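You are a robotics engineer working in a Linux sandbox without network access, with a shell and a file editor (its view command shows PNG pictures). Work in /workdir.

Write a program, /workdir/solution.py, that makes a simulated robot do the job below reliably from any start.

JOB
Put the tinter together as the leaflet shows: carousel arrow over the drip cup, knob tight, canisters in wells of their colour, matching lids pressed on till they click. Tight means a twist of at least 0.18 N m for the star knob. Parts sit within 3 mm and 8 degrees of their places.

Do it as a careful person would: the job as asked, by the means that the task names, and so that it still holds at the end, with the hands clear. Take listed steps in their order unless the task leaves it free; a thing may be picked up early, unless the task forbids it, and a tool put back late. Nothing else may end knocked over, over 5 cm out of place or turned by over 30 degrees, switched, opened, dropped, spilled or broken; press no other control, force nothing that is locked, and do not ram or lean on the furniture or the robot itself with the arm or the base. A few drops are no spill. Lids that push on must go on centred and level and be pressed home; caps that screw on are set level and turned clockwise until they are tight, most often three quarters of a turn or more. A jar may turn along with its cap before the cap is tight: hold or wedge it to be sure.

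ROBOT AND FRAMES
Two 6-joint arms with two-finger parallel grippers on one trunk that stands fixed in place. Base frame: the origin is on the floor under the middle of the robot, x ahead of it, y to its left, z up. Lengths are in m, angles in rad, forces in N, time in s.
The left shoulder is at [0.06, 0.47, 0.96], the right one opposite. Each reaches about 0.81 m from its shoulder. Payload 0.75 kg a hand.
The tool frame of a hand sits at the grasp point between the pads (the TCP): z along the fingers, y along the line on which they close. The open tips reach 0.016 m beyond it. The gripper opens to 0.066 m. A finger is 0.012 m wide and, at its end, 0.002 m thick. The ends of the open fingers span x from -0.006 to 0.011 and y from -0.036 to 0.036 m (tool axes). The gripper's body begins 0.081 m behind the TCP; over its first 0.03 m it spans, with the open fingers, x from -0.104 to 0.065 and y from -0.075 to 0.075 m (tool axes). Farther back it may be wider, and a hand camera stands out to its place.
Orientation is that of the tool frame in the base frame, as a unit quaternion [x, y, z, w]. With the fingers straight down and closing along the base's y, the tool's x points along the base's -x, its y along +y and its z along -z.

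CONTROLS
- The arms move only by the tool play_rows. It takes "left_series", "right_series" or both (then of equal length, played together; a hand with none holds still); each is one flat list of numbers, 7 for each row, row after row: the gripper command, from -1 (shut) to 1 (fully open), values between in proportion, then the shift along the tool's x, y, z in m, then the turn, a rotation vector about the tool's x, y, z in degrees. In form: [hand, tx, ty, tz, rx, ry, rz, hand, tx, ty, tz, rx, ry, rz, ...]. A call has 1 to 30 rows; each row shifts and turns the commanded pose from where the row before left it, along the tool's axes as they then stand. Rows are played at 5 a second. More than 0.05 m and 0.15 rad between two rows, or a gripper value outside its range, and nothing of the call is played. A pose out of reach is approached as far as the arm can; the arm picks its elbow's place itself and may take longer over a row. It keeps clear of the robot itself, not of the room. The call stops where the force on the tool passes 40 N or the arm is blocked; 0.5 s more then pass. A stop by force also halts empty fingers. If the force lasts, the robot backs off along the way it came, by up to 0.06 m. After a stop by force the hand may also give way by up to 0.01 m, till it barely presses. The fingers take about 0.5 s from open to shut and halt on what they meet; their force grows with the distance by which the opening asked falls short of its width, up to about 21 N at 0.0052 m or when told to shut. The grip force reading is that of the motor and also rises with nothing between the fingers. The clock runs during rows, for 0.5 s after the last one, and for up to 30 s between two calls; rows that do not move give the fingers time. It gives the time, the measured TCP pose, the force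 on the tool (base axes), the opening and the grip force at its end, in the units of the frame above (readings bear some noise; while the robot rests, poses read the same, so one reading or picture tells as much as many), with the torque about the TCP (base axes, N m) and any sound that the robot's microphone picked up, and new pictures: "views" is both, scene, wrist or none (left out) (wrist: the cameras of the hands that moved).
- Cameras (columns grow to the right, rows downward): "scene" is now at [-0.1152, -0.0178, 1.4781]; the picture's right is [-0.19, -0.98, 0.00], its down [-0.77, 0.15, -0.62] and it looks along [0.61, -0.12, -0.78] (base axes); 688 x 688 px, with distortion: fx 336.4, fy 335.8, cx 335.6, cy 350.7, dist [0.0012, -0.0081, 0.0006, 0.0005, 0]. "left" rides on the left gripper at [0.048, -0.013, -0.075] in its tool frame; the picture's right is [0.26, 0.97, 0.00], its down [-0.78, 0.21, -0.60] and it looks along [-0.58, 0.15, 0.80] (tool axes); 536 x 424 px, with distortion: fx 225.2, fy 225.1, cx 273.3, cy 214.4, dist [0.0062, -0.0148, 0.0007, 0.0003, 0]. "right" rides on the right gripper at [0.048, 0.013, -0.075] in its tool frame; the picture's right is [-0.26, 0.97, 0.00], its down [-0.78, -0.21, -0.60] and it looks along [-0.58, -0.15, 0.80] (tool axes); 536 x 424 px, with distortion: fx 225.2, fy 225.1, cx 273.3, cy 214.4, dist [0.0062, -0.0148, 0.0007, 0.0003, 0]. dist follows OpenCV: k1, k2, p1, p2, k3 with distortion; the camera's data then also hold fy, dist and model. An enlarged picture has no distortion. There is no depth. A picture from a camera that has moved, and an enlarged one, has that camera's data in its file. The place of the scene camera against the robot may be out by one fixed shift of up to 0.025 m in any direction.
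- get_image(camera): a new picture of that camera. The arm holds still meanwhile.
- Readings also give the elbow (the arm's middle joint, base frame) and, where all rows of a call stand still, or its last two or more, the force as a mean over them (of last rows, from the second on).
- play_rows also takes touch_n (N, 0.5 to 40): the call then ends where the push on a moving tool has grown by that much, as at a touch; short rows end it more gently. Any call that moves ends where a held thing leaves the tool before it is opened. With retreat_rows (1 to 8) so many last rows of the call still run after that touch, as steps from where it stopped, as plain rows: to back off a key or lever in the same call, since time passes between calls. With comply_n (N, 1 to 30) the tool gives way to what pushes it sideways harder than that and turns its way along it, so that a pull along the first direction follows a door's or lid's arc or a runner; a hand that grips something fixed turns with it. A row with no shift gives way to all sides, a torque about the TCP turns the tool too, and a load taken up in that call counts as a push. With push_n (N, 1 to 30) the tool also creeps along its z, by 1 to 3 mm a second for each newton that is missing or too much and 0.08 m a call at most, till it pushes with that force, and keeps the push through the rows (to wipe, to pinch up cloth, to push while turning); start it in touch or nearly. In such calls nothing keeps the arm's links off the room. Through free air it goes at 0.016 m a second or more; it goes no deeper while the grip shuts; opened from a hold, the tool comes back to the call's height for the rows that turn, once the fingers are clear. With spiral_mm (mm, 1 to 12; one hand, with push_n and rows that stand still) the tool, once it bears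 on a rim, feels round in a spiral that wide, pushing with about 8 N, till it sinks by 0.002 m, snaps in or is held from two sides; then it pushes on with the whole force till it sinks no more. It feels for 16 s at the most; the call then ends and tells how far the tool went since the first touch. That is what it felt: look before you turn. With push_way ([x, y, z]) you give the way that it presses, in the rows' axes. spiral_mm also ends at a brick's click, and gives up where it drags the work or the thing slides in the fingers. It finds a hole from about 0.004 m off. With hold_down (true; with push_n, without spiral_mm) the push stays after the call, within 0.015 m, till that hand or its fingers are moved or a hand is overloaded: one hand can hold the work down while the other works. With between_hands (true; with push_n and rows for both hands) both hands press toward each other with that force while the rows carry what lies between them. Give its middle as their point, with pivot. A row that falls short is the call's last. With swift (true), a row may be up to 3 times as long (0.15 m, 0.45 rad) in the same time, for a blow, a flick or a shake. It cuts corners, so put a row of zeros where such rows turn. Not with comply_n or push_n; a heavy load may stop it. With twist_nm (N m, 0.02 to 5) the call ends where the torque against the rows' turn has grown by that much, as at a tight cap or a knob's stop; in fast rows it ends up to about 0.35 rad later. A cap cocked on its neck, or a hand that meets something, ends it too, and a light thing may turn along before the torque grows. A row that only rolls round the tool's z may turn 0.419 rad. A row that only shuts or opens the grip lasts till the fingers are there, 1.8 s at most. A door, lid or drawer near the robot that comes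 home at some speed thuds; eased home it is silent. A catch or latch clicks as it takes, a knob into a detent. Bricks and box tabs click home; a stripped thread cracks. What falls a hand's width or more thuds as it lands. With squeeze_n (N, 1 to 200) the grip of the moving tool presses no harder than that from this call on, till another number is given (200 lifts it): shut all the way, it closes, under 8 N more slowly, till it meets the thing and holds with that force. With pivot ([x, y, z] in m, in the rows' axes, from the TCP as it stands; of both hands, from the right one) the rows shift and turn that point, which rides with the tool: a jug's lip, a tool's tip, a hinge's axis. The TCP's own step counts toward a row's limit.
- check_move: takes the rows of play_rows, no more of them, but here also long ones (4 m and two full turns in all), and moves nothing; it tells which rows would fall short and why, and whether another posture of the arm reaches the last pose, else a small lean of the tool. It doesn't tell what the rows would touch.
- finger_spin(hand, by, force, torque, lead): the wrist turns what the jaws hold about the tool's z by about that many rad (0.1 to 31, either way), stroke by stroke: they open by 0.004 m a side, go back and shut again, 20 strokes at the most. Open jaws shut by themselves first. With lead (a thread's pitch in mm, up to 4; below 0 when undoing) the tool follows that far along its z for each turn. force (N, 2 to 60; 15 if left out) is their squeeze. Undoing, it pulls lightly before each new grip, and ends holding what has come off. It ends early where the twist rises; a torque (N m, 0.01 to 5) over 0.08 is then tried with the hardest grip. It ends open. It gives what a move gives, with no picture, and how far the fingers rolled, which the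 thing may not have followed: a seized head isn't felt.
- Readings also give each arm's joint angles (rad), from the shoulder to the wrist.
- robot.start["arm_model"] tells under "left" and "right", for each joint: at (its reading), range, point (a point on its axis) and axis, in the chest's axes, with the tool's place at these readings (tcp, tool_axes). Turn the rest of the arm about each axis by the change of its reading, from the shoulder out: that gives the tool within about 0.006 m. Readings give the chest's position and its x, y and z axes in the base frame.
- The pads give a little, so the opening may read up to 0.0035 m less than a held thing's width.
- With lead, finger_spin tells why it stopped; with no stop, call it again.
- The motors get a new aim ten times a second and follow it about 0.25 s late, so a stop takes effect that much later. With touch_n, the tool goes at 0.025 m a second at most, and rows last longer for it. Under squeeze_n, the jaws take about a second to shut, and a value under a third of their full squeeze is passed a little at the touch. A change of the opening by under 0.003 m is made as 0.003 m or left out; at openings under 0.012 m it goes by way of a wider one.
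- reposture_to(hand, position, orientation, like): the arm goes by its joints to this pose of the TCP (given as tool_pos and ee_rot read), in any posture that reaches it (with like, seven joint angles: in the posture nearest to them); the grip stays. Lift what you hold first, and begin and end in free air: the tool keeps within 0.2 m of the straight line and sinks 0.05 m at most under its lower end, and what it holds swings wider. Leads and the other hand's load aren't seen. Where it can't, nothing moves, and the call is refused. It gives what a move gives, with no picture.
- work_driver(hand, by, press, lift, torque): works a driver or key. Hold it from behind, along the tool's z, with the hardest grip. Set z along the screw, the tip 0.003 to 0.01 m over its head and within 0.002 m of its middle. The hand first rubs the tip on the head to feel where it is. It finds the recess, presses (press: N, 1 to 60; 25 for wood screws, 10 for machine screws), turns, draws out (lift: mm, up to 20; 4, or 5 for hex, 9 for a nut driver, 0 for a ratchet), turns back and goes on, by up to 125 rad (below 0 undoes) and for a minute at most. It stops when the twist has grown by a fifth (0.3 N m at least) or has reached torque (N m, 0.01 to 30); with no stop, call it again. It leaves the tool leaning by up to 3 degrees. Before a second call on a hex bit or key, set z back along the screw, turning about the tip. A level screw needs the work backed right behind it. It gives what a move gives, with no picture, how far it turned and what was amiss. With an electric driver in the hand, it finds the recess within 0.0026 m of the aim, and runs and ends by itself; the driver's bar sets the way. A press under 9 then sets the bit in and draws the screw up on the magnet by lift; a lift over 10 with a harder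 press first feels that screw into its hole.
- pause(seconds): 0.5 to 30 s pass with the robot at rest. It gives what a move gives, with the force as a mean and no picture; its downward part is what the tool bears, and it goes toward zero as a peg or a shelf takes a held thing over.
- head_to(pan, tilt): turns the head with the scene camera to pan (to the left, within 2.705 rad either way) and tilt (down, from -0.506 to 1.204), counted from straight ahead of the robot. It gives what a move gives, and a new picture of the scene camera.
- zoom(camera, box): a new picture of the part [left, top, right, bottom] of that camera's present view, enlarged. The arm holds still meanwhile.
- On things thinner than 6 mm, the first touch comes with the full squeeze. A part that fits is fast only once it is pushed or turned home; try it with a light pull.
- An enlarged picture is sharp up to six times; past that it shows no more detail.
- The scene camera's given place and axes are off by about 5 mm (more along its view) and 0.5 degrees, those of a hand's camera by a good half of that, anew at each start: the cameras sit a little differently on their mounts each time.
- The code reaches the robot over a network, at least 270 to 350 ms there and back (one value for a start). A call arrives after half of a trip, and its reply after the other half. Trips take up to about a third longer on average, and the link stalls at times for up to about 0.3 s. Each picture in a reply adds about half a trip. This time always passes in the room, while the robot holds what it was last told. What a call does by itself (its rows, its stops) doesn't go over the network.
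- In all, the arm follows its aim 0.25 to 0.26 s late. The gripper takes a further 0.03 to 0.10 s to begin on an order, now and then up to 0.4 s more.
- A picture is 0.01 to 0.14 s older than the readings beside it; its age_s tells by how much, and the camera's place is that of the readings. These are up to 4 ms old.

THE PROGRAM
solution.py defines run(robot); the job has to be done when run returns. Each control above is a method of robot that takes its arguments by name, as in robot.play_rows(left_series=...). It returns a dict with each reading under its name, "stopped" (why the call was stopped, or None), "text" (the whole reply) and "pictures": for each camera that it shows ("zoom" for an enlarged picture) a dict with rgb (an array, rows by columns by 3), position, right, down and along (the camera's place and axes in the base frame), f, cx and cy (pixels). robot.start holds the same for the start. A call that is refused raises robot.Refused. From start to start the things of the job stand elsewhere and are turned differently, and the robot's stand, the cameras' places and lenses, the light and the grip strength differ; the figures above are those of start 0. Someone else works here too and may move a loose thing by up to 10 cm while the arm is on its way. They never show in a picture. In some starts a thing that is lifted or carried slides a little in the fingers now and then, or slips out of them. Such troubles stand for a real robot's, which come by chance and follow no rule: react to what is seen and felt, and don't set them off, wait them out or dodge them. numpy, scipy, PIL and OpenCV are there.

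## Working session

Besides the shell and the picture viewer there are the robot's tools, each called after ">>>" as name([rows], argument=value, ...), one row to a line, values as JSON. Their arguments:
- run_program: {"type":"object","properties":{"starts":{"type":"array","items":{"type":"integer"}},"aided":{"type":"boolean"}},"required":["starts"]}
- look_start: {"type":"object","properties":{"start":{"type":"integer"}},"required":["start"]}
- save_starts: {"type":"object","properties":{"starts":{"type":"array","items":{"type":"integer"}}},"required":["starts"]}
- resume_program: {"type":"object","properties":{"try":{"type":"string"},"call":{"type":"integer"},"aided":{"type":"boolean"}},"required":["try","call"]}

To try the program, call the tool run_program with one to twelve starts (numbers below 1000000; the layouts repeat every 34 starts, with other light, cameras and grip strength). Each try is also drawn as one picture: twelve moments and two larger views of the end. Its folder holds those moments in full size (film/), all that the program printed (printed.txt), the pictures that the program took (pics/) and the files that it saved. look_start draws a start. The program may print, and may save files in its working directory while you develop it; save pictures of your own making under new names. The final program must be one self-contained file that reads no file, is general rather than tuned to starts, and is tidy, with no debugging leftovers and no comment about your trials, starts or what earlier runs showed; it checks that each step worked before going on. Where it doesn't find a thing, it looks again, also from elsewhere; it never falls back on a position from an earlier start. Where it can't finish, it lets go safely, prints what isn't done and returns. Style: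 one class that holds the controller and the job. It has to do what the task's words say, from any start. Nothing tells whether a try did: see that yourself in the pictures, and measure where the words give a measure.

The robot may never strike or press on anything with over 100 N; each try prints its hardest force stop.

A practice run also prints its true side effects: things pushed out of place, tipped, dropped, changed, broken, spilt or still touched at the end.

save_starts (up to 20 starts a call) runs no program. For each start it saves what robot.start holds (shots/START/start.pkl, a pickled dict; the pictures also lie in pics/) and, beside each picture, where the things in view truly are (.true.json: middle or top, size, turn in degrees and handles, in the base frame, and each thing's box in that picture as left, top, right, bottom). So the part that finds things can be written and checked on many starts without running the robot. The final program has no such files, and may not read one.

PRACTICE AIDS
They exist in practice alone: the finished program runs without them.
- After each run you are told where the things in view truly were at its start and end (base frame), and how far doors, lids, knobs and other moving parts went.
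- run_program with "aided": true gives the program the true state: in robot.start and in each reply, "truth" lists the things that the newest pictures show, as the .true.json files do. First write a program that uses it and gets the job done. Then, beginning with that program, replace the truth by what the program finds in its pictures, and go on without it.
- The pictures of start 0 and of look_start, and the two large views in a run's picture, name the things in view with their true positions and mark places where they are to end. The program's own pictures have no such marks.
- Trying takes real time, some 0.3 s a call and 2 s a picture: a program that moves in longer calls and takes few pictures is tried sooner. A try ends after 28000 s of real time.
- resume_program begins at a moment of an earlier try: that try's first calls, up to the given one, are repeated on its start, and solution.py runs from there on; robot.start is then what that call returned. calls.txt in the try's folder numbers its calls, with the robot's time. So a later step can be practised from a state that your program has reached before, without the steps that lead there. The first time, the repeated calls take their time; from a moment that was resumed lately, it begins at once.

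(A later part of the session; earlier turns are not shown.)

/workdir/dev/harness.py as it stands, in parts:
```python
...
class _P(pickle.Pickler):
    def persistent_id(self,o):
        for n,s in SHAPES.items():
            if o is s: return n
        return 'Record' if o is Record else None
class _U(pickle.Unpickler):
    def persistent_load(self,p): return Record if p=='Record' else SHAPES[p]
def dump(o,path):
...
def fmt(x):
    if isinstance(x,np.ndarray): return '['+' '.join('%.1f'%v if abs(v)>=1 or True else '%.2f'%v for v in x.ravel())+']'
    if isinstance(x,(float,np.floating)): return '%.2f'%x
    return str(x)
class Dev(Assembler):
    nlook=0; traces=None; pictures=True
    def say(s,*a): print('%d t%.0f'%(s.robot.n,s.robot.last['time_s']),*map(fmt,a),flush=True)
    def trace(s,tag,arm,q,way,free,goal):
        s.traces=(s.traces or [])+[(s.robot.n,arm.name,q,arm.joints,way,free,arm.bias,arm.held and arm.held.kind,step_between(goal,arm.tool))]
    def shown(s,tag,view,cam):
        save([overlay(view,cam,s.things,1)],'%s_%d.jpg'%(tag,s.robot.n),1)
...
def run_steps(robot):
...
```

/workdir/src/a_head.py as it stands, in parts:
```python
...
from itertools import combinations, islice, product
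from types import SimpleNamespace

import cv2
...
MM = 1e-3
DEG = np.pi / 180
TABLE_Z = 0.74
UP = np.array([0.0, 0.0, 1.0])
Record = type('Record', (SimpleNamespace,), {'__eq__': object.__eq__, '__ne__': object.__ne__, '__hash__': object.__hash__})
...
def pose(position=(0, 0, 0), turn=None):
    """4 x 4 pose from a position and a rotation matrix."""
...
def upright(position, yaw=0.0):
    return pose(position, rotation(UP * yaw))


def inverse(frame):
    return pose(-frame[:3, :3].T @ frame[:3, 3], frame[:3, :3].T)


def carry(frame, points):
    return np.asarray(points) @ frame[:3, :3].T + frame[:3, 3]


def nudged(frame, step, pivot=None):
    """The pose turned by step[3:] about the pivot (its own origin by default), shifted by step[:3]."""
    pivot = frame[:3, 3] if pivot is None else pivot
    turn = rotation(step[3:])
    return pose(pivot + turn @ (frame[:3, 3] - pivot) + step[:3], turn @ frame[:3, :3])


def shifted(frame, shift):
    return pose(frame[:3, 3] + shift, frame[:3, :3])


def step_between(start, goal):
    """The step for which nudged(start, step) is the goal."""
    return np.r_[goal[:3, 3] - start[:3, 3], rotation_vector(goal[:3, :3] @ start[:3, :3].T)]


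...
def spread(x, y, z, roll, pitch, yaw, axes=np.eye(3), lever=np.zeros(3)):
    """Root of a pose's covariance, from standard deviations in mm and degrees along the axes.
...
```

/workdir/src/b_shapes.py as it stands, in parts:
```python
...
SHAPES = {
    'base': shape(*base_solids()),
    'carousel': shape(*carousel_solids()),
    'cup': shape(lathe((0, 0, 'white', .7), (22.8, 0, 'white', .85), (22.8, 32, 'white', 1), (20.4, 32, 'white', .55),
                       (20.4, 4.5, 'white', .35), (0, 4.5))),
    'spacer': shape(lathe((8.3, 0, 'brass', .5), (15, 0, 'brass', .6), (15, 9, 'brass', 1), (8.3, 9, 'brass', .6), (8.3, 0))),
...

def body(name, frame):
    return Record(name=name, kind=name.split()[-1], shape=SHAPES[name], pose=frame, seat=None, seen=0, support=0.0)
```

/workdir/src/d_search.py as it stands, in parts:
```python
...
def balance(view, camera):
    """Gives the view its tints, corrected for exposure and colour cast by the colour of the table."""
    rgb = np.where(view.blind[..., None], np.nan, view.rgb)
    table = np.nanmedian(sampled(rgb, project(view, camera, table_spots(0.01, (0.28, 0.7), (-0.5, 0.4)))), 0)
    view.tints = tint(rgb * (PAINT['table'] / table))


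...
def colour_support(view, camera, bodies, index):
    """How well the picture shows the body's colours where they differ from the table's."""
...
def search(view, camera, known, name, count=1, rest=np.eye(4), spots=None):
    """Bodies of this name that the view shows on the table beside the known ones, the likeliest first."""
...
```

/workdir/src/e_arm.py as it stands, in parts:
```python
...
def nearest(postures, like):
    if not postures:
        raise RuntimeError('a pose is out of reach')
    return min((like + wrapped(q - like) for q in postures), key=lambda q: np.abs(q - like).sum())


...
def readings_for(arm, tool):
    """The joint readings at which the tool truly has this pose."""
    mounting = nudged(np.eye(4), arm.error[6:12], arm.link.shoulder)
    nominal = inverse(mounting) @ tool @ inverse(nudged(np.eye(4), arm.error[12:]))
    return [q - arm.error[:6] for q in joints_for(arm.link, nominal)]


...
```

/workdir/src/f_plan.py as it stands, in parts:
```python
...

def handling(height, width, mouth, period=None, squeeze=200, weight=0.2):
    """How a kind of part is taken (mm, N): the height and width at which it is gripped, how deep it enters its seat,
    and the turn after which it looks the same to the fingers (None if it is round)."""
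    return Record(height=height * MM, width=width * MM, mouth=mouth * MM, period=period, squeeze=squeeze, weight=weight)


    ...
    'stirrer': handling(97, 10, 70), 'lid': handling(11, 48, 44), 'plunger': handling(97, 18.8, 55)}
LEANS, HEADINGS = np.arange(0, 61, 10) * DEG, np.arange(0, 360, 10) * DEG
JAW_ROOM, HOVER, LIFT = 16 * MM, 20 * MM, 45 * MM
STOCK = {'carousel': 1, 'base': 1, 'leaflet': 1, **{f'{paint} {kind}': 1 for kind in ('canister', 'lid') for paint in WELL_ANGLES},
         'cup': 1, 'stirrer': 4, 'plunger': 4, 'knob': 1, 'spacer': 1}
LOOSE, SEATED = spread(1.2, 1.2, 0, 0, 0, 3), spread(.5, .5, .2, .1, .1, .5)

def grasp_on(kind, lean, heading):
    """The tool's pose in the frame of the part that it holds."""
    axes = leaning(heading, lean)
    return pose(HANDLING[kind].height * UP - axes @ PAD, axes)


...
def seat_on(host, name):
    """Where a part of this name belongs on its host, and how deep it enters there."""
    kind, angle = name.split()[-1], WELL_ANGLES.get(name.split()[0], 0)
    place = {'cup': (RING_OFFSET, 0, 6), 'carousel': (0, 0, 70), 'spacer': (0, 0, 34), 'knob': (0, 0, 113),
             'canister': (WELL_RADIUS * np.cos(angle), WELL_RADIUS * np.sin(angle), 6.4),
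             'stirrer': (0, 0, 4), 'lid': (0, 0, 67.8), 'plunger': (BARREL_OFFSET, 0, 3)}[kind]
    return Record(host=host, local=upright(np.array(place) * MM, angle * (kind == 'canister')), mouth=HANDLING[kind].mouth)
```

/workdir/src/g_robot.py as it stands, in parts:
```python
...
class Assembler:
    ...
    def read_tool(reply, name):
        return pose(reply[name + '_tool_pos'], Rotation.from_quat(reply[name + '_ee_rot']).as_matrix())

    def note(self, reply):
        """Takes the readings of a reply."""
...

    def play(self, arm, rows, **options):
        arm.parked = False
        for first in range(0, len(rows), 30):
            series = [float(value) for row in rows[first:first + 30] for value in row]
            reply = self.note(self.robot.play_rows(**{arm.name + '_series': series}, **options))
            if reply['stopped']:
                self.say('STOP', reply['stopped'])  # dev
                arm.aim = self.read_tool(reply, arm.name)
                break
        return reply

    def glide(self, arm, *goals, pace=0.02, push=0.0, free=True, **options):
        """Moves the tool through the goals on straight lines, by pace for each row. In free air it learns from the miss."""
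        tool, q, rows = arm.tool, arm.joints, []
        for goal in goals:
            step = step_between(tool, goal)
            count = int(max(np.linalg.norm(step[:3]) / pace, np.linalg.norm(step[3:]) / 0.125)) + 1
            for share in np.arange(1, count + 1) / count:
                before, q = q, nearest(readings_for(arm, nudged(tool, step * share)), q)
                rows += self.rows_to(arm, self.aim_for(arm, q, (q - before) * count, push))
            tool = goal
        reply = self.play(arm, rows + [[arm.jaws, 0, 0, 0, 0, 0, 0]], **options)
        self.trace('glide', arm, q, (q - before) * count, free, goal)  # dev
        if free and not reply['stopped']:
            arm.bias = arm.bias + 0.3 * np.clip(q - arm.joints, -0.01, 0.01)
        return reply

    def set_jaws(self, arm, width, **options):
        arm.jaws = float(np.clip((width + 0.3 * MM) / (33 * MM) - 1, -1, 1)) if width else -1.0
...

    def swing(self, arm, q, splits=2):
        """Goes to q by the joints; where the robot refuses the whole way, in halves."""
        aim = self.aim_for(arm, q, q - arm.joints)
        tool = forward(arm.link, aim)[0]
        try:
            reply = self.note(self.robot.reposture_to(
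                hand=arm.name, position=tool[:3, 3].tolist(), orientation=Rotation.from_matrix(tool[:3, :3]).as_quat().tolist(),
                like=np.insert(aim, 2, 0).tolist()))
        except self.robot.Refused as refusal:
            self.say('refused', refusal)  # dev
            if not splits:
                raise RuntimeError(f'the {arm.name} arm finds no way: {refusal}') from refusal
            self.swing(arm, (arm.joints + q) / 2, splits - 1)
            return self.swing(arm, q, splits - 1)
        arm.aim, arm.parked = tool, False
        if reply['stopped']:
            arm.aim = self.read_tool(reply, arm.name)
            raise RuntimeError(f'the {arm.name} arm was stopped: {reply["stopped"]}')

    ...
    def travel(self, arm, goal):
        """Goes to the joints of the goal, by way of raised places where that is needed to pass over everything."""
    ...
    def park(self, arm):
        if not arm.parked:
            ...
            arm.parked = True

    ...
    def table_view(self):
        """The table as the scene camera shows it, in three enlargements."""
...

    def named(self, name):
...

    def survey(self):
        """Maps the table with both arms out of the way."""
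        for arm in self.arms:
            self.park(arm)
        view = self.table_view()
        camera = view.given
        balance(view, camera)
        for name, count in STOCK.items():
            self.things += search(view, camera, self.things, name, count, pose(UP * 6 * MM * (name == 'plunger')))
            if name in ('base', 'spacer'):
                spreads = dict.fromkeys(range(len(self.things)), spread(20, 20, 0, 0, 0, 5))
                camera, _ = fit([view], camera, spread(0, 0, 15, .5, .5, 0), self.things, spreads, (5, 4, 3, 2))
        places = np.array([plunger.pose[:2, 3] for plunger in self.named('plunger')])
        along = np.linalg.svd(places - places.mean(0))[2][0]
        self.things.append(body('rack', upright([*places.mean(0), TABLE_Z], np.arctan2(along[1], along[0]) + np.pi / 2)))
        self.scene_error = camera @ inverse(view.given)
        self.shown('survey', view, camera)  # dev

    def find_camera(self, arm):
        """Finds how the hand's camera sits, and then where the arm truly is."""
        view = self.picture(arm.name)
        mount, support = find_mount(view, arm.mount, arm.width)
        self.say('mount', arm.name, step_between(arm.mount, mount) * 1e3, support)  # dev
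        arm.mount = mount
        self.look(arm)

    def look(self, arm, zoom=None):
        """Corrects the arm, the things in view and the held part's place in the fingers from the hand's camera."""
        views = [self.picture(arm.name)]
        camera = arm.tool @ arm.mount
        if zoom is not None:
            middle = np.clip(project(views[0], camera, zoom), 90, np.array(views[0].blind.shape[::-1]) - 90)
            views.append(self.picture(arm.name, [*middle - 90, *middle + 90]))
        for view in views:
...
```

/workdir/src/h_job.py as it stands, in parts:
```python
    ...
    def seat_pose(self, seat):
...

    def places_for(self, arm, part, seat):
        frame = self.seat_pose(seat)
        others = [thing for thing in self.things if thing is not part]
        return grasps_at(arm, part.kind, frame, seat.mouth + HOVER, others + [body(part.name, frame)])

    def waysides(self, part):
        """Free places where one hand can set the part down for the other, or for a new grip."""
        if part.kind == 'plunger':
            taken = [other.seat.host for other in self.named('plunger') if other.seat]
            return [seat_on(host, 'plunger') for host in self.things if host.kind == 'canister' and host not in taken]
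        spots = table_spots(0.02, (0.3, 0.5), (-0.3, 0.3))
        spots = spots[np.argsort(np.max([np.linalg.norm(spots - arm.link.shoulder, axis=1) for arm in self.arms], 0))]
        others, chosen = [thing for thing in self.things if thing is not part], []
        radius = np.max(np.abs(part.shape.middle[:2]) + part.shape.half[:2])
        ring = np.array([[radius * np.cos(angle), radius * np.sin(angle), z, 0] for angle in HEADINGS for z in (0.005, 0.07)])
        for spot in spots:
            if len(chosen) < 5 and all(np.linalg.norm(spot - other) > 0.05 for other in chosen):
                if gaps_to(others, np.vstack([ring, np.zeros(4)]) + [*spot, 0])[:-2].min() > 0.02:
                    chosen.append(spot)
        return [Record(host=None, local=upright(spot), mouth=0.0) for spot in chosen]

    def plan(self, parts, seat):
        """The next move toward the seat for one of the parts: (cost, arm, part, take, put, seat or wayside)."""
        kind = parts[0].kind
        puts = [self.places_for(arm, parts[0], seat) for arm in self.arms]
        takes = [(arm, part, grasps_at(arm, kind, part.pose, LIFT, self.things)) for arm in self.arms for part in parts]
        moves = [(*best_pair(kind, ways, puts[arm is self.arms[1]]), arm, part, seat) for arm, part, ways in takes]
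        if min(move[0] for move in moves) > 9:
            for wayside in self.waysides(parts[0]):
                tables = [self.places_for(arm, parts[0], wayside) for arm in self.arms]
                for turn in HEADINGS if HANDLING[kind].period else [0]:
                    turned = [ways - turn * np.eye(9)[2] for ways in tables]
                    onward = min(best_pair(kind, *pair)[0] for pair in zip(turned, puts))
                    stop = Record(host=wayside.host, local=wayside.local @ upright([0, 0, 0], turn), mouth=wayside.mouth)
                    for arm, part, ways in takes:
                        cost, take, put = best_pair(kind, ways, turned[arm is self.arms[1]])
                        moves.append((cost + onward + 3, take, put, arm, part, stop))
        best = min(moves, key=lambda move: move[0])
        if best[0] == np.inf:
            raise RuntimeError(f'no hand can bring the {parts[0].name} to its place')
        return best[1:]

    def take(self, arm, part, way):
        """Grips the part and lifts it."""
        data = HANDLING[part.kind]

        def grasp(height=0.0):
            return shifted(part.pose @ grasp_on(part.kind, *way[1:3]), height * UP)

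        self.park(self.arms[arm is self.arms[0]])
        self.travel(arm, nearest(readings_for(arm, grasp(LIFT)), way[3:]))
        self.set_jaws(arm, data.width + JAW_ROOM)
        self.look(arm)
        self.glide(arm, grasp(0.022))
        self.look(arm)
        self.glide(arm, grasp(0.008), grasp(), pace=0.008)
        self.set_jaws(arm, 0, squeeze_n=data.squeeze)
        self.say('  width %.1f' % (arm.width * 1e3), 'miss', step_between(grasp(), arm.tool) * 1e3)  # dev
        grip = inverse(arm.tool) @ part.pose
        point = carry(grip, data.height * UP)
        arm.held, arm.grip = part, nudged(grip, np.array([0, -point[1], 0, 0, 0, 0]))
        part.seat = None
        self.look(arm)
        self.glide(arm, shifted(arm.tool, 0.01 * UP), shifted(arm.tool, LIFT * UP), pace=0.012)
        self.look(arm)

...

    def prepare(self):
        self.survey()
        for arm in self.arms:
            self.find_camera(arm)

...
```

```bash
cd /workdir && python - <<'E'
import re
p='src/a_head.py'; s=open(p).read()
s=s.replace("from types import SimpleNamespace\n","from types import SimpleNamespace as Record\n")
s=re.sub(r"Record = type\(.*\n","",s)
open(p,'w').write(s)

p='src/b_shapes.py'; s=open(p).read()
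s=s[:s.index("def body(name, frame):")]+'''def body(name, frame):
    """A thing on the map; its own token makes it equal to itself alone."""
    return Record(token=object(), name=name, kind=name.split()[-1], shape=SHAPES[name], pose=frame, seat=None, seen=0, support=0.0)
'''
open(p,'w').write(s)

p='src/f_plan.py'; s=open(p).read()
a=s.index("def handling("); b=s.index("LEANS, HEADINGS")
s=s[:a]+'''def handling(height, width, mouths, period=None, weight=0.2):
    """How a kind of part is taken (mm, N): the height and width at which it is gripped, the heights over its seat at
    which it has to enter something, and the turn after which it looks the same to the fingers (None if it is round)."""
    return Record(height=height * MM, width=width * MM, mouths=np.array(mouths) * MM, period=period, weight=weight)


HANDLING = {
    'cup': handling(22, 45.6, [6.7]), 'carousel': handling(26, 36, [55, 38, 6.6], 360 * DEG, weight=3.7),
    'spacer': handling(9, 30, [21, 4]), 'knob': handling(22, 28.4, [12]),
    'canister': handling(67, 46, [10.6], 360 * DEG, weight=0.7), 'stirrer': handling(97, 10, [70]),
    'lid': handling(11, 48, [44, 6]), 'plunger': handling(97, 18.8, [55])}
'''+s[b:]
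s=s.replace("mouth=HANDLING[kind].mouth)","mouths=HANDLING[kind].mouths)")
open(p,'w').write(s)

p='src/g_robot.py'; s=open(p).read()
s=s.replace('''    def play(self, arm, rows, **options):
        arm.parked = False
        for first in range(0, len(rows), 30):
            series = [float(value) for row in rows[first:first + 30] for value in row]
            reply = self.note(self.robot.play_rows(**{arm.name + '_series': series}, **options))
            if reply['stopped']:
                self.say('STOP', reply['stopped'])  # dev
                arm.aim = self.read_tool(reply, arm.name)
                break
        return reply
''','''    def moved(self, arm, reply):
        """Takes the reply to a move, and notices if the part has left the fingers."""
        self.note(reply)
        arm.parked = False
        if reply['stopped']:
            self.say('STOP', reply['stopped'])  # dev
            arm.aim = self.read_tool(reply, arm.name)
        if arm.held and ('left the tool' in (reply['stopped'] or '') or arm.width < HANDLING[arm.held.kind].width - 6 * MM):
            part, arm.held = arm.held, None
            raise RuntimeError(f'the {part.name} slipped out of the fingers')
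        return reply

    def play(self, arm, rows, **options):
        for first in range(0, len(rows), 30):
            series = [float(value) for row in rows[first:first + 30] for value in row]
            reply = self.moved(arm, self.robot.play_rows(**{arm.name + '_series': series}, **options))
            if reply['stopped']:
                break
        return reply
''')
s=s.replace('''        if free and not reply['stopped']:
            arm.bias =''','''        if free:
            if reply['stopped']:
                raise RuntimeError(f'the {arm.name} arm was stopped: {reply["stopped"]}')
            arm.bias =''')
s=s.replace('''            reply = self.note(self.robot.reposture_to(
                hand=arm.name, position=tool[:3, 3].tolist(), orientation=Rotation.from_matrix(tool[:3, :3]).as_quat().tolist(),
                like=np.insert(aim, 2, 0).tolist()))''','''            reply = self.robot.reposture_to(hand=arm.name, position=tool[:3, 3].tolist(), like=np.insert(aim, 2, 0).tolist(),
                                            orientation=Rotation.from_matrix(tool[:3, :3]).as_quat().tolist())''')
s=s.replace('''        arm.aim, arm.parked = tool, False
        if reply['stopped']:
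            arm.aim = self.read_tool(reply, arm.name)
            raise''','''        arm.aim = tool
        if self.moved(arm, reply)['stopped']:
            raise''')
a=s.index("    def survey(self):"); b=s.index("    def find_camera(")
s=s[:a]+'''    def survey(self):
        """Maps the table with both arms out of the way: keeps what is still in its place and seeks the rest."""
        for arm in self.arms:
            self.park(arm)
        view = self.table_view()
        camera = self.scene_error @ view.given
        balance(view, camera)
        if self.things:
            poses = [thing.pose for thing in self.things]
            spreads = dict.fromkeys(range(len(self.things)), LOOSE)
            camera, _ = fit([view], camera, spread(1, 1, 1, .1, .1, .1), self.things, spreads, (3, 2))
            kept = []
            for index, (thing, frame) in enumerate(zip(self.things, poses)):
                score = thing.support * colour_support(view, camera, self.things, index)
                self.say('  survey', thing.name, int(thing.seen), thing.support, score, step_between(frame, thing.pose) * 1e3)  # dev
                if thing.kind in FURNITURE or thing.seat or score > 0.12:
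                    kept.append(thing)
            self.things = kept
        for name, count in STOCK.items():
            missing = count - len(self.named(name))
            if missing:
                self.things += search(view, camera, self.things, name, missing, pose(UP * 6 * MM * (name == 'plunger')))
            if name in ('base', 'spacer') and not self.named('rack'):
                spreads = dict.fromkeys(range(len(self.things)), spread(20, 20, 0, 0, 0, 5))
                camera, _ = fit([view], camera, spread(0, 0, 15, .5, .5, 0), self.things, spreads, (5, 4, 3, 2))
        if not self.named('rack'):
            places = np.array([plunger.pose[:2, 3] for plunger in self.named('plunger')])
            along = np.linalg.svd(places - places.mean(0))[2][0]
            self.things.append(body('rack', upright([*places.mean(0), TABLE_Z], np.arctan2(along[1], along[0]) + np.pi / 2)))
        self.scene_error = camera @ inverse(view.given)
        self.shown('survey', view, camera)  # dev

'''+s[b:]
open(p,'w').write(s)
p='src/f_plan.py'; s=open(p).read()
s=s.replace("LOOSE, SEATED =","FURNITURE = ('base', 'leaflet', 'rack')\nLOOSE, SEATED =")
open(p,'w').write(s)

p='src/h_job.py'; s=open(p).read()
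s=s.replace("seat.mouth + HOVER, others","seat.mouths[0] + HOVER, others").replace("mouth=0.0)","mouths=[0.0])").replace("mouth=wayside.mouth)","mouths=wayside.mouths)")
a=s.index("    def take(self")
s=s[:a]+'''    def look_at(self, arm, part):
        """Looks, and makes sure that the part is where the map has it."""
        self.look(arm)
        if part.seen > 12 and part.support < 0.15:
            raise RuntimeError(f'the {part.name} is not where it was')

    def take(self, arm, part, way):
        """Grips the part and lifts it."""
        data = HANDLING[part.kind]

        def grasp(height=0.0):
            return shifted(part.pose @ grasp_on(part.kind, *way[1:3]), height * UP)

        self.park(self.arms[arm is self.arms[0]])
        self.travel(arm, nearest(readings_for(arm, grasp(LIFT)), way[3:]))
        self.set_jaws(arm, data.width + JAW_ROOM)
        self.look_at(arm, part)
        self.glide(arm, grasp(0.022))
        self.look_at(arm, part)
        self.glide(arm, grasp(0.008), grasp(), pace=0.008)
        self.set_jaws(arm, 0)
        self.say('  width %.1f' % (arm.width * 1e3), 'miss', step_between(grasp(), arm.tool) * 1e3, int(part.seen), part.support)  # dev
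        if abs(arm.width - data.width) > 5 * MM:
            raise RuntimeError(f'the fingers missed the {part.name}')
        grip = inverse(arm.tool) @ part.pose
        point = carry(grip, data.height * UP)
        arm.held, arm.grip = part, nudged(grip, np.array([0, -point[1], 0, 0, 0, 0]))
        rise = max(LIFT, part.seat.mouths[0] + HOVER if part.seat else 0)
        part.seat = None
        self.look(arm)
        self.glide(arm, shifted(arm.tool, 0.01 * UP), shifted(arm.tool, rise * UP), pace=0.012)
        self.look(arm)

    def put(self, arm, part, seat, turn, joints):
        """Brings the held part to the seat and lowers it in, stage by stage; where it catches, it aims anew."""
        def frame():
            return self.seat_pose(seat) @ upright([0, 0, 0], turn)

        def over(height):
            return shifted(frame(), height * UP) @ inverse(arm.grip)

        def height():
            return part.pose[2, 3] - frame()[2, 3]

        self.travel(arm, nearest(readings_for(arm, over(seat.mouths[0] + HOVER)), joints))
        self.look(arm)
        for mouth in seat.mouths:
            for attempt in range(8):
                self.glide(arm, over(mouth + 6 * MM), pace=8 * MM, free=mouth == seat.mouths[0] and not attempt)
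                self.look(arm)
                self.say('  above', mouth * 1e3, step_between(frame(), part.pose) * 1e3)  # dev
                self.glide(arm, over(mouth + 2 * MM), over(mouth - 6 * MM), pace=3 * MM, free=False)
                self.look(arm)
                self.say('  PECK', part.name, mouth * 1e3, attempt, step_between(frame(), part.pose) * 1e3)  # dev
                if height() < max(mouth - 3 * MM, 2 * MM) or part.kind == 'knob' or part.kind == 'lid' and mouth < 0.01:
                    break
            else:
                raise RuntimeError(f'the {part.name} does not go into its place')
        for push in {'lid': (3, 10, 20, 30)}.get(part.kind, [3]):
            reply = self.glide(arm, over(min(height(), 8 * MM)), over(0), pace=6 * MM, free=False, push=push)
            self.say('  pushed', push, step_between(frame(), part.pose) * 1e3, np.array(reply[arm.name + '_contact_force']), self.heard(reply))  # dev
            self.look(arm)
            self.say('  seen', step_between(frame(), part.pose) * 1e3)  # dev
            if height() < 1 * MM:
                break
        self.glide(arm, arm.tool, free=False)
        arm.held, part.seat = None, seat if seat.host else None
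        self.set_jaws(arm, HANDLING[part.kind].width + JAW_ROOM)
        self.glide(arm, shifted(arm.tool, 0.01 * UP), shifted(arm.tool, LIFT * UP), pace=0.012)
        self.look(arm)
        self.say('  left', step_between(frame(), part.pose) * 1e3, int(part.seen), part.support)  # dev

    def advance(self, name, seat):
        """Brings a loose part of this name to the seat, by way of a wayside if no one grasp serves."""
        parts = [part for part in self.named(name) if not part.seat or part.kind == 'plunger' and part.seat.wayside]
        if not parts:
            raise RuntimeError(f'the {name} is not to be seen')
        for _ in range(3):
            take, put, arm, part, stop = self.plan(parts, seat)
            self.say(name, arm.name, 'lean/heading', take[1:3] / DEG, put[2] / DEG, 'cost', take[0], put[0], 'final' if stop is seat else stop.local[:3, 3])  # dev
            self.take(arm, part, take)
            self.put(arm, part, stop, 0 if HANDLING[part.kind].period else put[2] - take[2], put[3:])
            if stop is seat:
                return
            parts = [part]

    def withdraw(self):
        """After a mishap: lets go, lifts the hands clear and maps the table anew."""
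        for arm in self.arms:
            if not arm.parked:
                arm.held = None
                self.set_jaws(arm, arm.width + 10 * MM)
                self.glide(arm, shifted(arm.tool, LIFT * UP), pace=0.012, free=False)
        self.survey()

    def fit_part(self, name, host):
        """Fits one part of this name to the host, trying again after a mishap."""
        for _ in range(3):
            try:
                return self.advance(name, seat_on(host, name))
            except RuntimeError as mishap:
                self.say('MISHAP', mishap)  # dev
                self.withdraw()

'''+s[s.index("    def prepare(self"):]
s=s.replace("stop = Record(host=wayside.host,","stop = Record(wayside=True, host=wayside.host,")
open(p,'w').write(s)
p='src/f_plan.py'; s=open(p).read()
s=s.replace("return Record(host=host, local","return Record(wayside=False, host=host, local")
open(p,'w').write(s)

p='dev/harness.py'; s=open(p).read()
s=s.replace("return 'Record' if o is Record else None","return None").replace("return Record if p=='Record' else SHAPES[p]","return SHAPES[p]")
s=s.replace("""    def say(s,*a): print('%d t%.0f'%(s.robot.n,s.robot.last['time_s']),*map(fmt,a),flush=True)""",
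"""    def say(s,*a):
        with open('trace.txt','a') as f: print('%d t%.0f'%(s.robot.n,s.robot.last['time_s']),*map(fmt,a),file=f)
        if a[0] in ('MISHAP','STOP','refused'): print('%d t%.0f'%(s.robot.n,s.robot.last['time_s']),*[fmt(x)[:90] for x in a],flush=True)
    def heard(s,reply): return [l for l in reply['text'].splitlines() if 'sound' in l.lower() or 'click' in l.lower() or 'heard' in l.lower()]""")
open(p,'w').write(s)
E
cat > solution.py <<'E'
exec(open('/workdir/dev/harness.py').read())
def run(robot): run_steps(robot)
E
echo '{"until":20}' > dev/cfg.json; python -c "exec(open('/workdir/dev/harness.py').read())"; grep -n "Record" tools/lib.py dev/*.py | head
```

```text
dev/bundle.py:4:    """cams: list of Record(pose,start,sigma,pivot); shots: list of (view,camindex,bodylist(indices),offset pose or None)"""
dev/dims.py:12:    d=Record(**D)
dev/plan_test.py:4:arms=[Record(name=h,link=linkage(st['arm_model'][h],np.array(st['chest position'])),error=np.zeros(18)) for h in ('left','right')]
```

>>> run_program(starts=[105,102])

```text
start 105: the program ran to its end; ended at 385 s after 253 calls; force stops 0; side effects: none; picture: runs/013_start105/film.png
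truly, at the start (base frame, m): drip cup middle [0.382, 0.379, 0.756], turned -105.0 degrees; tinter carousel middle [0.564, 0.251, 0.757], turned -89.0 degrees; brass spacer middle [0.506, 0.408, 0.744], turned -94.0 degrees; red tint canister middle [0.362, -0.301, 0.777], turned 12.0 degrees; tint stirrer middle [0.643, -0.166, 0.794], turned -31.0 degrees; pump plunger middle [0.743, -0.211, 0.799], turned -96.0 degrees; yellow tint canister middle [0.338, -0.035, 0.777], turned 38.0 degrees; tint stirrer middle [0.607, -0.235, 0.794], turned -16.0 degrees; pump plunger middle [0.737, -0.261, 0.799], turned -96.0 degrees; blue tint canister middle [0.418, -0.418, 0.777], turned 6.0 degrees; tint stirrer middle [0.656, -0.324, 0.794], turned -13.0 degrees; pump plunger middle [0.732, -0.311, 0.799], turned -96.0 degrees; green tint canister middle [0.44, -0.16, 0.777], turned -34.0 degrees; tint stirrer middle [0.602, -0.397, 0.794], turned 31.0 degrees; pump plunger middle [0.726, -0.361, 0.799], turned -96.0 degrees; star knob middle [0.57, 0.436, 0.754], turned -72.0 degrees
truly, at the end (base frame, m): drip cup middle [0.45, -0.011, 0.764], turned -172.0 degrees; tinter carousel middle [0.54, -0.01, 0.827], turned -89.0 degrees; brass spacer middle [0.54, -0.01, 0.848], turned -175.0 degrees; red tint canister middle [0.488, 0.039, 0.853], turned 135.0 degrees; tint stirrer middle [0.643, -0.166, 0.794], turned -31.0 degrees; pump plunger middle [0.743, -0.211, 0.799], turned -96.0 degrees; yellow tint canister middle [0.49, -0.06, 0.853], turned -135.0 degrees; tint stirrer middle [0.607, -0.235, 0.794], turned -16.0 degrees; pump plunger middle [0.737, -0.261, 0.799], turned -96.0 degrees; blue tint canister middle [0.591, -0.059, 0.853], turned -44.0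 degrees; tint stirrer middle [0.656, -0.324, 0.794], turned -13.0 degrees; pump plunger middle [0.732, -0.311, 0.799], turned -96.0 degrees; green tint canister middle [0.647, 0.088, 0.759], turned -150.0 degrees; tint stirrer middle [0.602, -0.397, 0.794], turned 31.0 degrees; pump plunger middle [0.726, -0.361, 0.799], turned -96.0 degrees; star knob middle [0.54, -0.01, 0.874], turned -100.0 degrees
131 t204 refused it found no way there; nothing moved
133 t207 refused it found no way there; nothing moved
134 t207 refused it found no way there; nothing moved
134 t207 MISHAP the right arm finds no way: it found no way there; nothing moved
140 t214 MISHAP the green canister is not to be seen
143 t214 MISHAP the green canister is not to be seen
207 t315 STOP stopped in row 5 (right hand): the held thing left the tool; the commanded pose is now the
207 t315 MISHAP the yellow canister slipped out of the fingers
223 t340 STOP stopped in row 5 (right hand): the held thing left the tool; the commanded pose is now the
223 t340 MISHAP the yellow canister slipped out of the fingers
Traceback (most recent call last):
  File "<string>", line 61, in run_steps
IndexError: list index out of range

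start 102: the program ran to its end; ended at 600 s after 434 calls; force stops 0; side effects: none; picture: runs/013_start102/film.png
truly, at the start (base frame, m): drip cup middle [0.387, 0.303, 0.756], turned -68.0 degrees; tinter carousel middle [0.503, 0.118, 0.757], turned -101.0 degrees; brass spacer middle [0.486, 0.356, 0.744], turned -81.0 degrees; red tint canister middle [0.318, -0.406, 0.777], turned -16.0 degrees; tint stirrer middle [0.621, -0.195, 0.794], turned 35.0 degrees; pump plunger middle [0.73, -0.292, 0.799], turned -73.0 degrees; yellow tint canister middle [0.337, -0.219, 0.777], turned -9.0 degrees; tint stirrer middle [0.631, -0.331, 0.794], turned -8.0 degrees; pump plunger middle [0.745, -0.339, 0.799], turned -73.0 degrees; blue tint canister middle [0.374, -0.495, 0.777], turned 27.0 degrees; tint stirrer middle [0.637, -0.399, 0.794], turned 5.0 degrees; pump plunger middle [0.76, -0.387, 0.799], turned -73.0 degrees; green tint canister middle [0.319, -0.299, 0.777], turned 23.0 degrees; tint stirrer middle [0.593, -0.462, 0.794], turned -10.0 degrees; pump plunger middle [0.774, -0.435, 0.799], turned -73.0 degrees; star knob middle [0.617, 0.303, 0.754], turned -74.0 degrees
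truly, at the end (base frame, m): drip cup middle [0.45, -0.111, 0.764], turned -59.0 degrees; tinter carousel middle [0.54, -0.11, 0.827], turned -89.0 degrees; brass spacer middle [0.539, -0.11, 0.848], turned -170.0 degrees; red tint canister middle [0.488, -0.061, 0.853], turned 136.0 degrees; tint stirrer middle [0.652, -0.12, 0.755], turned -35.0 degrees; pump plunger middle [0.73, -0.292, 0.799], turned -73.0 degrees; yellow tint canister middle [0.489, -0.162, 0.853], turned -134.0 degrees; tint stirrer middle [0.584, -0.151, 0.874], turned 12.0 degrees; pump plunger middle [0.745, -0.339, 0.799], turned -73.0 degrees; blue tint canister middle [0.592, -0.158, 0.853], turned -44.0 degrees; tint stirrer middle [0.495, -0.07, 0.874], turned 36.0 degrees; pump plunger middle [0.76, -0.387, 0.799], turned -73.0 degrees; green tint canister middle [0.589, -0.058, 0.853], turned 46.0 degrees; tint stirrer middle [0.58, -0.066, 0.874], turned 7.0 degrees; pump plunger middle [0.774, -0.435, 0.799], turned -73.0 degrees; star knob middle [0.54, -0.11, 0.874], turned -90.0 degrees
20 t33 refused it found no way there; nothing moved
21 t33 refused it found no way there; nothing moved
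414 t564 MISHAP no hand can bring the stirrer to its place
420 t573 MISHAP no hand can bring the stirrer to its place
433 t598 MISHAP the right arm has no free way
Traceback (most recent call last):
  File "all.py", line 1284, in fit_part
    return self.advance(name, seat_on(host, name))
           ~~~~~~~~~~~~^^^^^^^^^^^^^^^^^^^^^^^^^^^
  File "all.py", line 1266, in advance
    self.put(arm, part, stop, 0 if HANDLING[part.kind].period else put[2] - take[2], put[3:])
    ~~~~~~~~^^^^^^^^^^^^^^^^^^^^^^^^^^^^^^^^^^^^^^^^^^^^^^^^^^^^^^^^^^^^^^^^^^^^^^^^^^^^^^^^^
  File "all.py", line 1229, in put
    self.travel(arm, nearest(readings_for(arm, over(seat.mouths[0] + HOVER)), joints))
    ~~~~~~~~~~~^^^^^^^^^^^^^^^^^^^^^^^^^^^^^^^^^^^^^^^^^^^^^^^^^^^^^^^^^^^^^^^^^^^^^^^
  File "all.py", line 1039, in travel
    raise RuntimeError(f'the {arm.name} arm has no free way')
RuntimeError: the right arm has no free way

During handling of the above exception, another exception occurred:

Traceback (most recent call last):
  File "<string>", line 61, in run_steps
  File "all.py", line 1287, in fit_part
    self.withdraw()
    ~~~~~~~~~~~~~^^
  File "all.py", line 1277, in withdraw
    self.glide(arm, shifted(arm.tool, LIFT * UP), pace=0.012, free=False)
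    ~~~~~~~~~~^^^^^^^^^^^^^^^^^^^^^^^^^^^^^^^^^^^^^^^^^^^^^^^^^^^^^^^^^^^
  File "all.py", line 971, in glide
    before, q = q, nearest(readings_for(arm, nudged(tool, step * share)), q)
                   ~~~~~~~^^^^^^^^^^^^^^^^^^^^^^^^^^^^^^^^^^^^^^^^^^^^^^^^^^
  File "all.py", line 729, in nearest
    raise RuntimeError('a pose is out of reach')
RuntimeError: a pose is out of reach
```

```bash
cd /workdir && grep -v "look \|travel" runs/013_start105/trace.txt | cut -c1-170 | head -130
```

```text
6 t5 mount left [6.1 -0.3 -1.9 -1.3 0.6 -1.2] 0.50
8 t5 mount right [-0.8 1.1 0.1 1.1 -0.5 0.3] 0.52
9 t5 == checkpoint 0
9 t5 cup left lean/heading [20.0 10.0] 340.00 cost 1.17 1.69 final
16 t32   width 44.5 miss [0.2 0.0 -1.0 -0.7 -1.7 1.1] 122 0.99
24 t42   above 6.70 [2.4 -0.5 14.9 -3.3 1.4 4.2]
26 t45   PECK cup 6.70 0 [0.0 -0.7 2.6 -3.3 -4.8 -5.1]
27 t47   pushed 3 [0.1 -0.6 1.6 -4.0 -4.6 -1.3] [-3.0 4.1 4.6] []
28 t47   seen [0.0 -0.6 1.7 -3.3 -4.5 -0.6]
32 t52   left [0.4 -0.9 1.5 -3.0 -4.7 -0.8] 102 0.98
32 t52 == checkpoint 1
32 t52 carousel left lean/heading [30.0 300.0] 300.00 cost 1.01 1.53 final
41 t68   width 35.8 miss [0.2 0.1 -0.4 -2.5 1.1 1.3] 438 0.78
50 t81   above 55.00 [-1.1 -1.1 60.1 0.4 3.2 -1.6]
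52 t84   PECK carousel 55.00 0 [-1.3 -1.4 47.7 1.1 -5.4 -2.6]
54 t86   above 38.00 [-0.6 0.6 40.5 7.1 2.4 -1.2]
56 t89   PECK carousel 38.00 0 [-1.3 1.0 29.7 19.4 13.0 -1.7]
58 t92   above 6.60 [-1.7 0.4 12.1 5.2 6.8 2.4]
60 t95   PECK carousel 6.60 0 [-1.2 0.1 -0.4 5.7 5.3 0.1]
61 t97   pushed 3 [-1.1 -0.1 -0.7 2.6 1.4 -5.0] [0.7 -0.7 -3.0] []
62 t97   seen [0.3 -0.1 -0.8 -1.2 -1.4 -4.5]
66 t103   left [0.6 0.1 -0.8 1.9 -1.1 -5.9] 371 0.72
66 t103 == checkpoint 2
66 t103 spacer left lean/heading [30.0 20.0] 330.00 cost 1.54 2.14 final
74 t118   width 28.8 miss [1.3 1.1 2.3 4.2 -9.5 2.4] 62 0.63
82 t128   above 21.00 [-0.3 0.3 26.9 -0.4 0.1 -2.4]
84 t131   PECK spacer 21.00 0 [0.7 0.2 15.6 -1.0 0.0 4.5]
86 t133   above 4.00 [0.9 0.1 10.1 0.8 0.2 3.3]
88 t136   PECK spacer 4.00 0 [0.4 -0.7 1.1 -6.0 -4.8 -0.3]
89 t139   pushed 3 [-0.5 0.3 -0.3 0.7 0.1 3.1] [-0.3 -0.7 2.3] []
90 t139   seen [-0.6 0.1 -0.3 0.7 0.7 0.5]
94 t145   left [-0.5 0.5 -0.3 1.4 2.8 -0.5] 29 0.97
94 t145 == checkpoint 3
94 t145 knob left lean/heading [30.0 300.0] 300.00 cost 1.25 1.83 final
102 t160   width 30.2 miss [1.4 -0.1 -0.4 2.3 -3.7 1.6] 30 0.60
110 t170   above 12.00 [0.5 -1.1 20.1 -4.5 -1.3 -1.3]
112 t174   PECK knob 12.00 0 [0.9 -0.9 9.8 -1.5 -0.9 -2.5]
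113 t176   pushed 3 [0.2 -0.5 6.0 -4.8 -0.7 1.5] [-3.3 1.9 11.6] []
114 t176   seen [-0.0 -0.3 6.0 -5.0 -0.2 -1.0]
118 t182   left [-0.3 -0.1 6.2 -2.6 1.3 1.8] 24 0.25
118 t182 == checkpoint 4
118 t182 green canister right lean/heading [50.0 10.0] 10.00 cost 3.60 2.49 final
126 t198   width 44.5 miss [1.0 1.3 1.4 6.1 -5.9 2.8] 128 0.73
131 t204 refused it found no way there; nothing moved
133 t207 refused it found no way there; nothing moved
134 t207 refused it found no way there; nothing moved
134 t207 MISHAP the right arm finds no way: it found no way there; nothing moved
140 t214   survey carousel 487 0.62 0.41 [-0.4 -0.2 0.0 0.0 0.0 -4.4]
140 t214   survey base 148 0.61 0.38 [0.3 -0.0 0.0 -0.0 0.0 -3.7]
140 t214   survey leaflet 87 0.40 0.29 [0.4 -0.0 0.0 0.0 0.0 -3.0]
140 t214   survey green canister 98 0.04 0.01 [0.1 0.1 0.0 0.0 -0.0 -3.7]
140 t214   survey red canister 96 0.91 0.58 [0.6 -0.6 0.0 0.0 0.0 11.9]
140 t214   survey blue canister 97 0.88 0.58 [0.5 0.1 0.0 0.0 0.0 14.0]
140 t214   survey yellow canister 102 0.80 0.51 [0.3 0.0 0.0 0.0 0.0 15.9]
140 t214   survey green lid 53 0.75 0.53 [-0.2 0.5 0.0 0.0 0.0 0.0]
140 t214   survey red lid 54 0.72 0.55 [0.5 -0.3 0.0 0.0 0.0 0.0]
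140 t214   survey blue lid 54 0.89 0.56 [0.2 -0.2 0.0 0.0 0.0 -0.0]
140 t214   survey yellow lid 52 0.71 0.60 [0.0 0.1 0.0 0.0 0.0 -0.0]
140 t214   survey cup 36 0.56 0.34 [-0.1 -0.3 0.0 0.0 0.0 0.3]
140 t214   survey stirrer 46 1.00 0.53 [-0.7 0.2 0.0 0.0 0.0 -3.8]
140 t214   survey stirrer 52 0.98 0.53 [-0.5 0.6 0.0 0.0 0.0 0.0]
140 t214   survey stirrer 52 1.00 0.47 [0.2 -0.0 0.0 0.0 0.0 0.1]
140 t214   survey stirrer 53 0.96 0.47 [0.0 0.1 0.0 0.0 0.0 -0.0]
140 t214   survey plunger 33 0.91 0.66 [-0.1 -0.1 0.0 0.0 0.0 -0.0]
140 t214   survey plunger 36 0.92 0.65 [-0.1 0.0 0.0 0.0 0.0 -0.0]
140 t214   survey plunger 36 0.94 0.66 [-0.1 -0.2 0.0 0.0 0.0 0.0]
140 t214   survey plunger 36 0.78 0.57 [-0.0 0.0 0.0 0.0 0.0 -0.0]
140 t214   survey knob 19 0.37 0.20 [0.7 -0.0 0.0 0.0 -0.0 0.4]
140 t214   survey spacer 15 0.47 0.20 [0.1 -0.1 0.0 -0.0 0.0 0.0]
140 t214   survey rack 63 0.48 0.00 [-1.4 0.2 0.0 0.0 0.0 -6.1]
140 t214 MISHAP the green canister is not to be seen
143 t214   survey carousel 491 0.62 0.41 [-0.1 -0.1 0.0 -0.0 0.0 0.0]
143 t214   survey base 147 0.59 0.37 [0.0 0.0 0.0 0.0 -0.0 1.1]
143 t214   survey leaflet 86 0.42 0.31 [0.1 -0.1 0.0 0.0 0.0 0.1]
143 t214   survey red canister 96 0.90 0.57 [0.1 -0.0 0.0 0.0 0.0 1.7]
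143 t214   survey blue canister 97 0.87 0.58 [0.1 0.0 0.0 0.0 0.0 2.3]
143 t214   survey yellow canister 102 0.80 0.51 [-0.0 -0.1 0.0 0.0 0.0 0.8]
143 t214   survey green lid 53 0.79 0.54 [-0.0 0.1 0.0 0.0 0.0 0.0]
143 t214   survey red lid 54 0.76 0.59 [0.1 -0.1 0.0 0.0 0.0 -0.0]
143 t214   survey blue lid 54 0.91 0.58 [-0.0 -0.1 0.0 0.0 0.0 -0.0]
143 t214   survey yellow lid 52 0.71 0.60 [0.0 0.0 0.0 0.0 0.0 0.0]
143 t214   survey cup 36 0.58 0.36 [-0.1 -0.1 0.0 -0.0 -0.0 0.1]
143 t214   survey stirrer 46 1.00 0.53 [-0.4 0.1 0.0 0.0 0.0 -2.1]
143 t214   survey stirrer 52 0.98 0.53 [-0.4 0.1 0.0 0.0 0.0 -0.0]
143 t214   survey stirrer 52 1.00 0.47 [0.1 -0.0 0.0 0.0 0.0 -0.9]
143 t214   survey stirrer 53 0.96 0.47 [-0.0 0.1 0.0 0.0 0.0 -0.0]
143 t214   survey plunger 33 0.91 0.66 [0.0 0.0 0.0 0.0 0.0 -0.0]
143 t214   survey plunger 36 0.92 0.65 [-0.1 0.0 0.0 0.0 0.0 0.0]
143 t214   survey plunger 36 0.94 0.67 [-0.0 0.0 0.0 0.0 0.0 0.0]
143 t214   survey plunger 36 0.81 0.59 [-0.1 0.0 0.0 0.0 0.0 -0.0]
143 t214   survey knob 19 0.58 0.31 [0.6 0.1 0.0 -0.0 0.0 -1.1]
143 t214   survey spacer 16 0.56 0.24 [0.1 -0.1 0.0 0.0 -0.0 -0.0]
143 t214   survey rack 63 0.48 0.00 [-0.1 0.0 0.0 0.0 0.0 -0.3]
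143 t214 MISHAP the green canister is not to be seen
146 t214   survey carousel 492 0.62 0.42 [-0.0 -0.0 0.0 0.0 -0.0 0.0]
146 t214   survey base 147 0.61 0.38 [-0.0 -0.1 0.0 -0.0 -0.0 0.0]
146 t214   survey leaflet 86 0.41 0.30 [0.1 -0.0 0.0 0.0 0.0 -0.1]
146 t214   survey red canister 96 0.90 0.58 [0.0 0.0 0.0 0.0 0.0 0.7]
146 t214   survey blue canister 97 0.87 0.58 [0.0 0.0 0.0 0.0 0.0 -0.8]
146 t214   survey yellow canister 102 0.80 0.52 [0.0 -0.0 0.0 0.0 0.0 0.8]
146 t214   survey green lid 53 0.77 0.53 [-0.0 0.0 0.0 0.0 0.0 -0.0]
146 t214   survey red lid 54 0.74 0.57 [0.0 0.0 0.0 0.0 0.0 0.0]
146 t214   survey blue lid 54 0.89 0.57 [-0.0 -0.0 0.0 0.0 0.0 -0.0]
146 t214   survey yellow lid 52 0.71 0.60 [0.1 0.0 0.0 0.0 0.0 -0.0]
146 t214   survey cup 36 0.58 0.36 [0.0 -0.0 0.0 -0.0 -0.0 0.1]
146 t214   survey stirrer 46 1.00 0.54 [-0.2 0.0 0.0 0.0 0.0 -1.6]
146 t214   survey stirrer 52 0.98 0.52 [-0.2 0.1 0.0 0.0 0.0 -0.0]
146 t214   survey stirrer 52 1.00 0.47 [0.1 0.0 0.0 0.0 0.0 -0.7]
146 t214   survey stirrer 53 0.96 0.47 [-0.0 0.0 0.0 0.0 0.0 0.0]
146 t214   survey plunger 33 0.91 0.63 [-0.0 0.0 0.0 0.0 0.0 0.0]
146 t214   survey plunger 36 0.92 0.64 [-0.0 0.0 0.0 0.0 0.0 -0.0]
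146 t214   survey plunger 36 0.94 0.67 [-0.0 0.0 0.0 0.0 0.0 0.0]
146 t214   survey plunger 36 0.81 0.59 [-0.0 -0.0 0.0 0.0 0.0 0.0]
146 t214   survey knob 19 0.58 0.32 [0.4 0.0 0.0 -0.0 0.0 -1.8]
146 t214   survey spacer 17 0.53 0.23 [0.0 -0.1 0.0 -0.0 -0.0 -0.0]
146 t214   survey rack 63 0.48 0.00 [-0.0 0.0 0.0 0.0 0.0 0.5]
146 t214 == checkpoint 5
146 t214 red canister right lean/heading [40.0 240.0] 240.00 cost 1.21 1.58 final
153 t235   width 44.8 miss [-0.0 -0.8 -0.9 -3.0 -0.9 -2.7] 129 0.78
162 t247   above 10.60 [-0.8 0.5 14.2 -4.4 -2.4 8.5]
164 t250   PECK red canister 10.60 0 [-0.9 -0.2 5.9 -3.0 3.7 -2.2]
165 t252   pushed 3 [-1.1 -0.2 0.4 -1.9 3.6 -0.9] [-2.0 -1.1 3.1] []
166 t252   seen [-1.0 -0.1 0.5 -1.8 6.0 0.8]
170 t258   left [-0.8 -0.6 0.7 -4.4 5.3 3.0] 104 0.88
170 t258 == checkpoint 6
170 t258 blue canister right lean/heading [40.0 120.0] 120.00 cost 1.12 1.83 final
179 t273   width 44.8 miss [1.5 0.9 0.2 3.7 -4.0 1.0] 122 0.85
188 t285   above 10.60 [0.9 -0.8 15.9 -0.3 2.8 -3.7]
190 t288   PECK blue canister 10.60 0 [0.4 0.1 5.8 -0.3 -0.7 -4.2]
191 t291   pushed 3 [0.5 0.8 0.6 0.9 -1.8 0.7] [2.8 1.9 5.7] []
```

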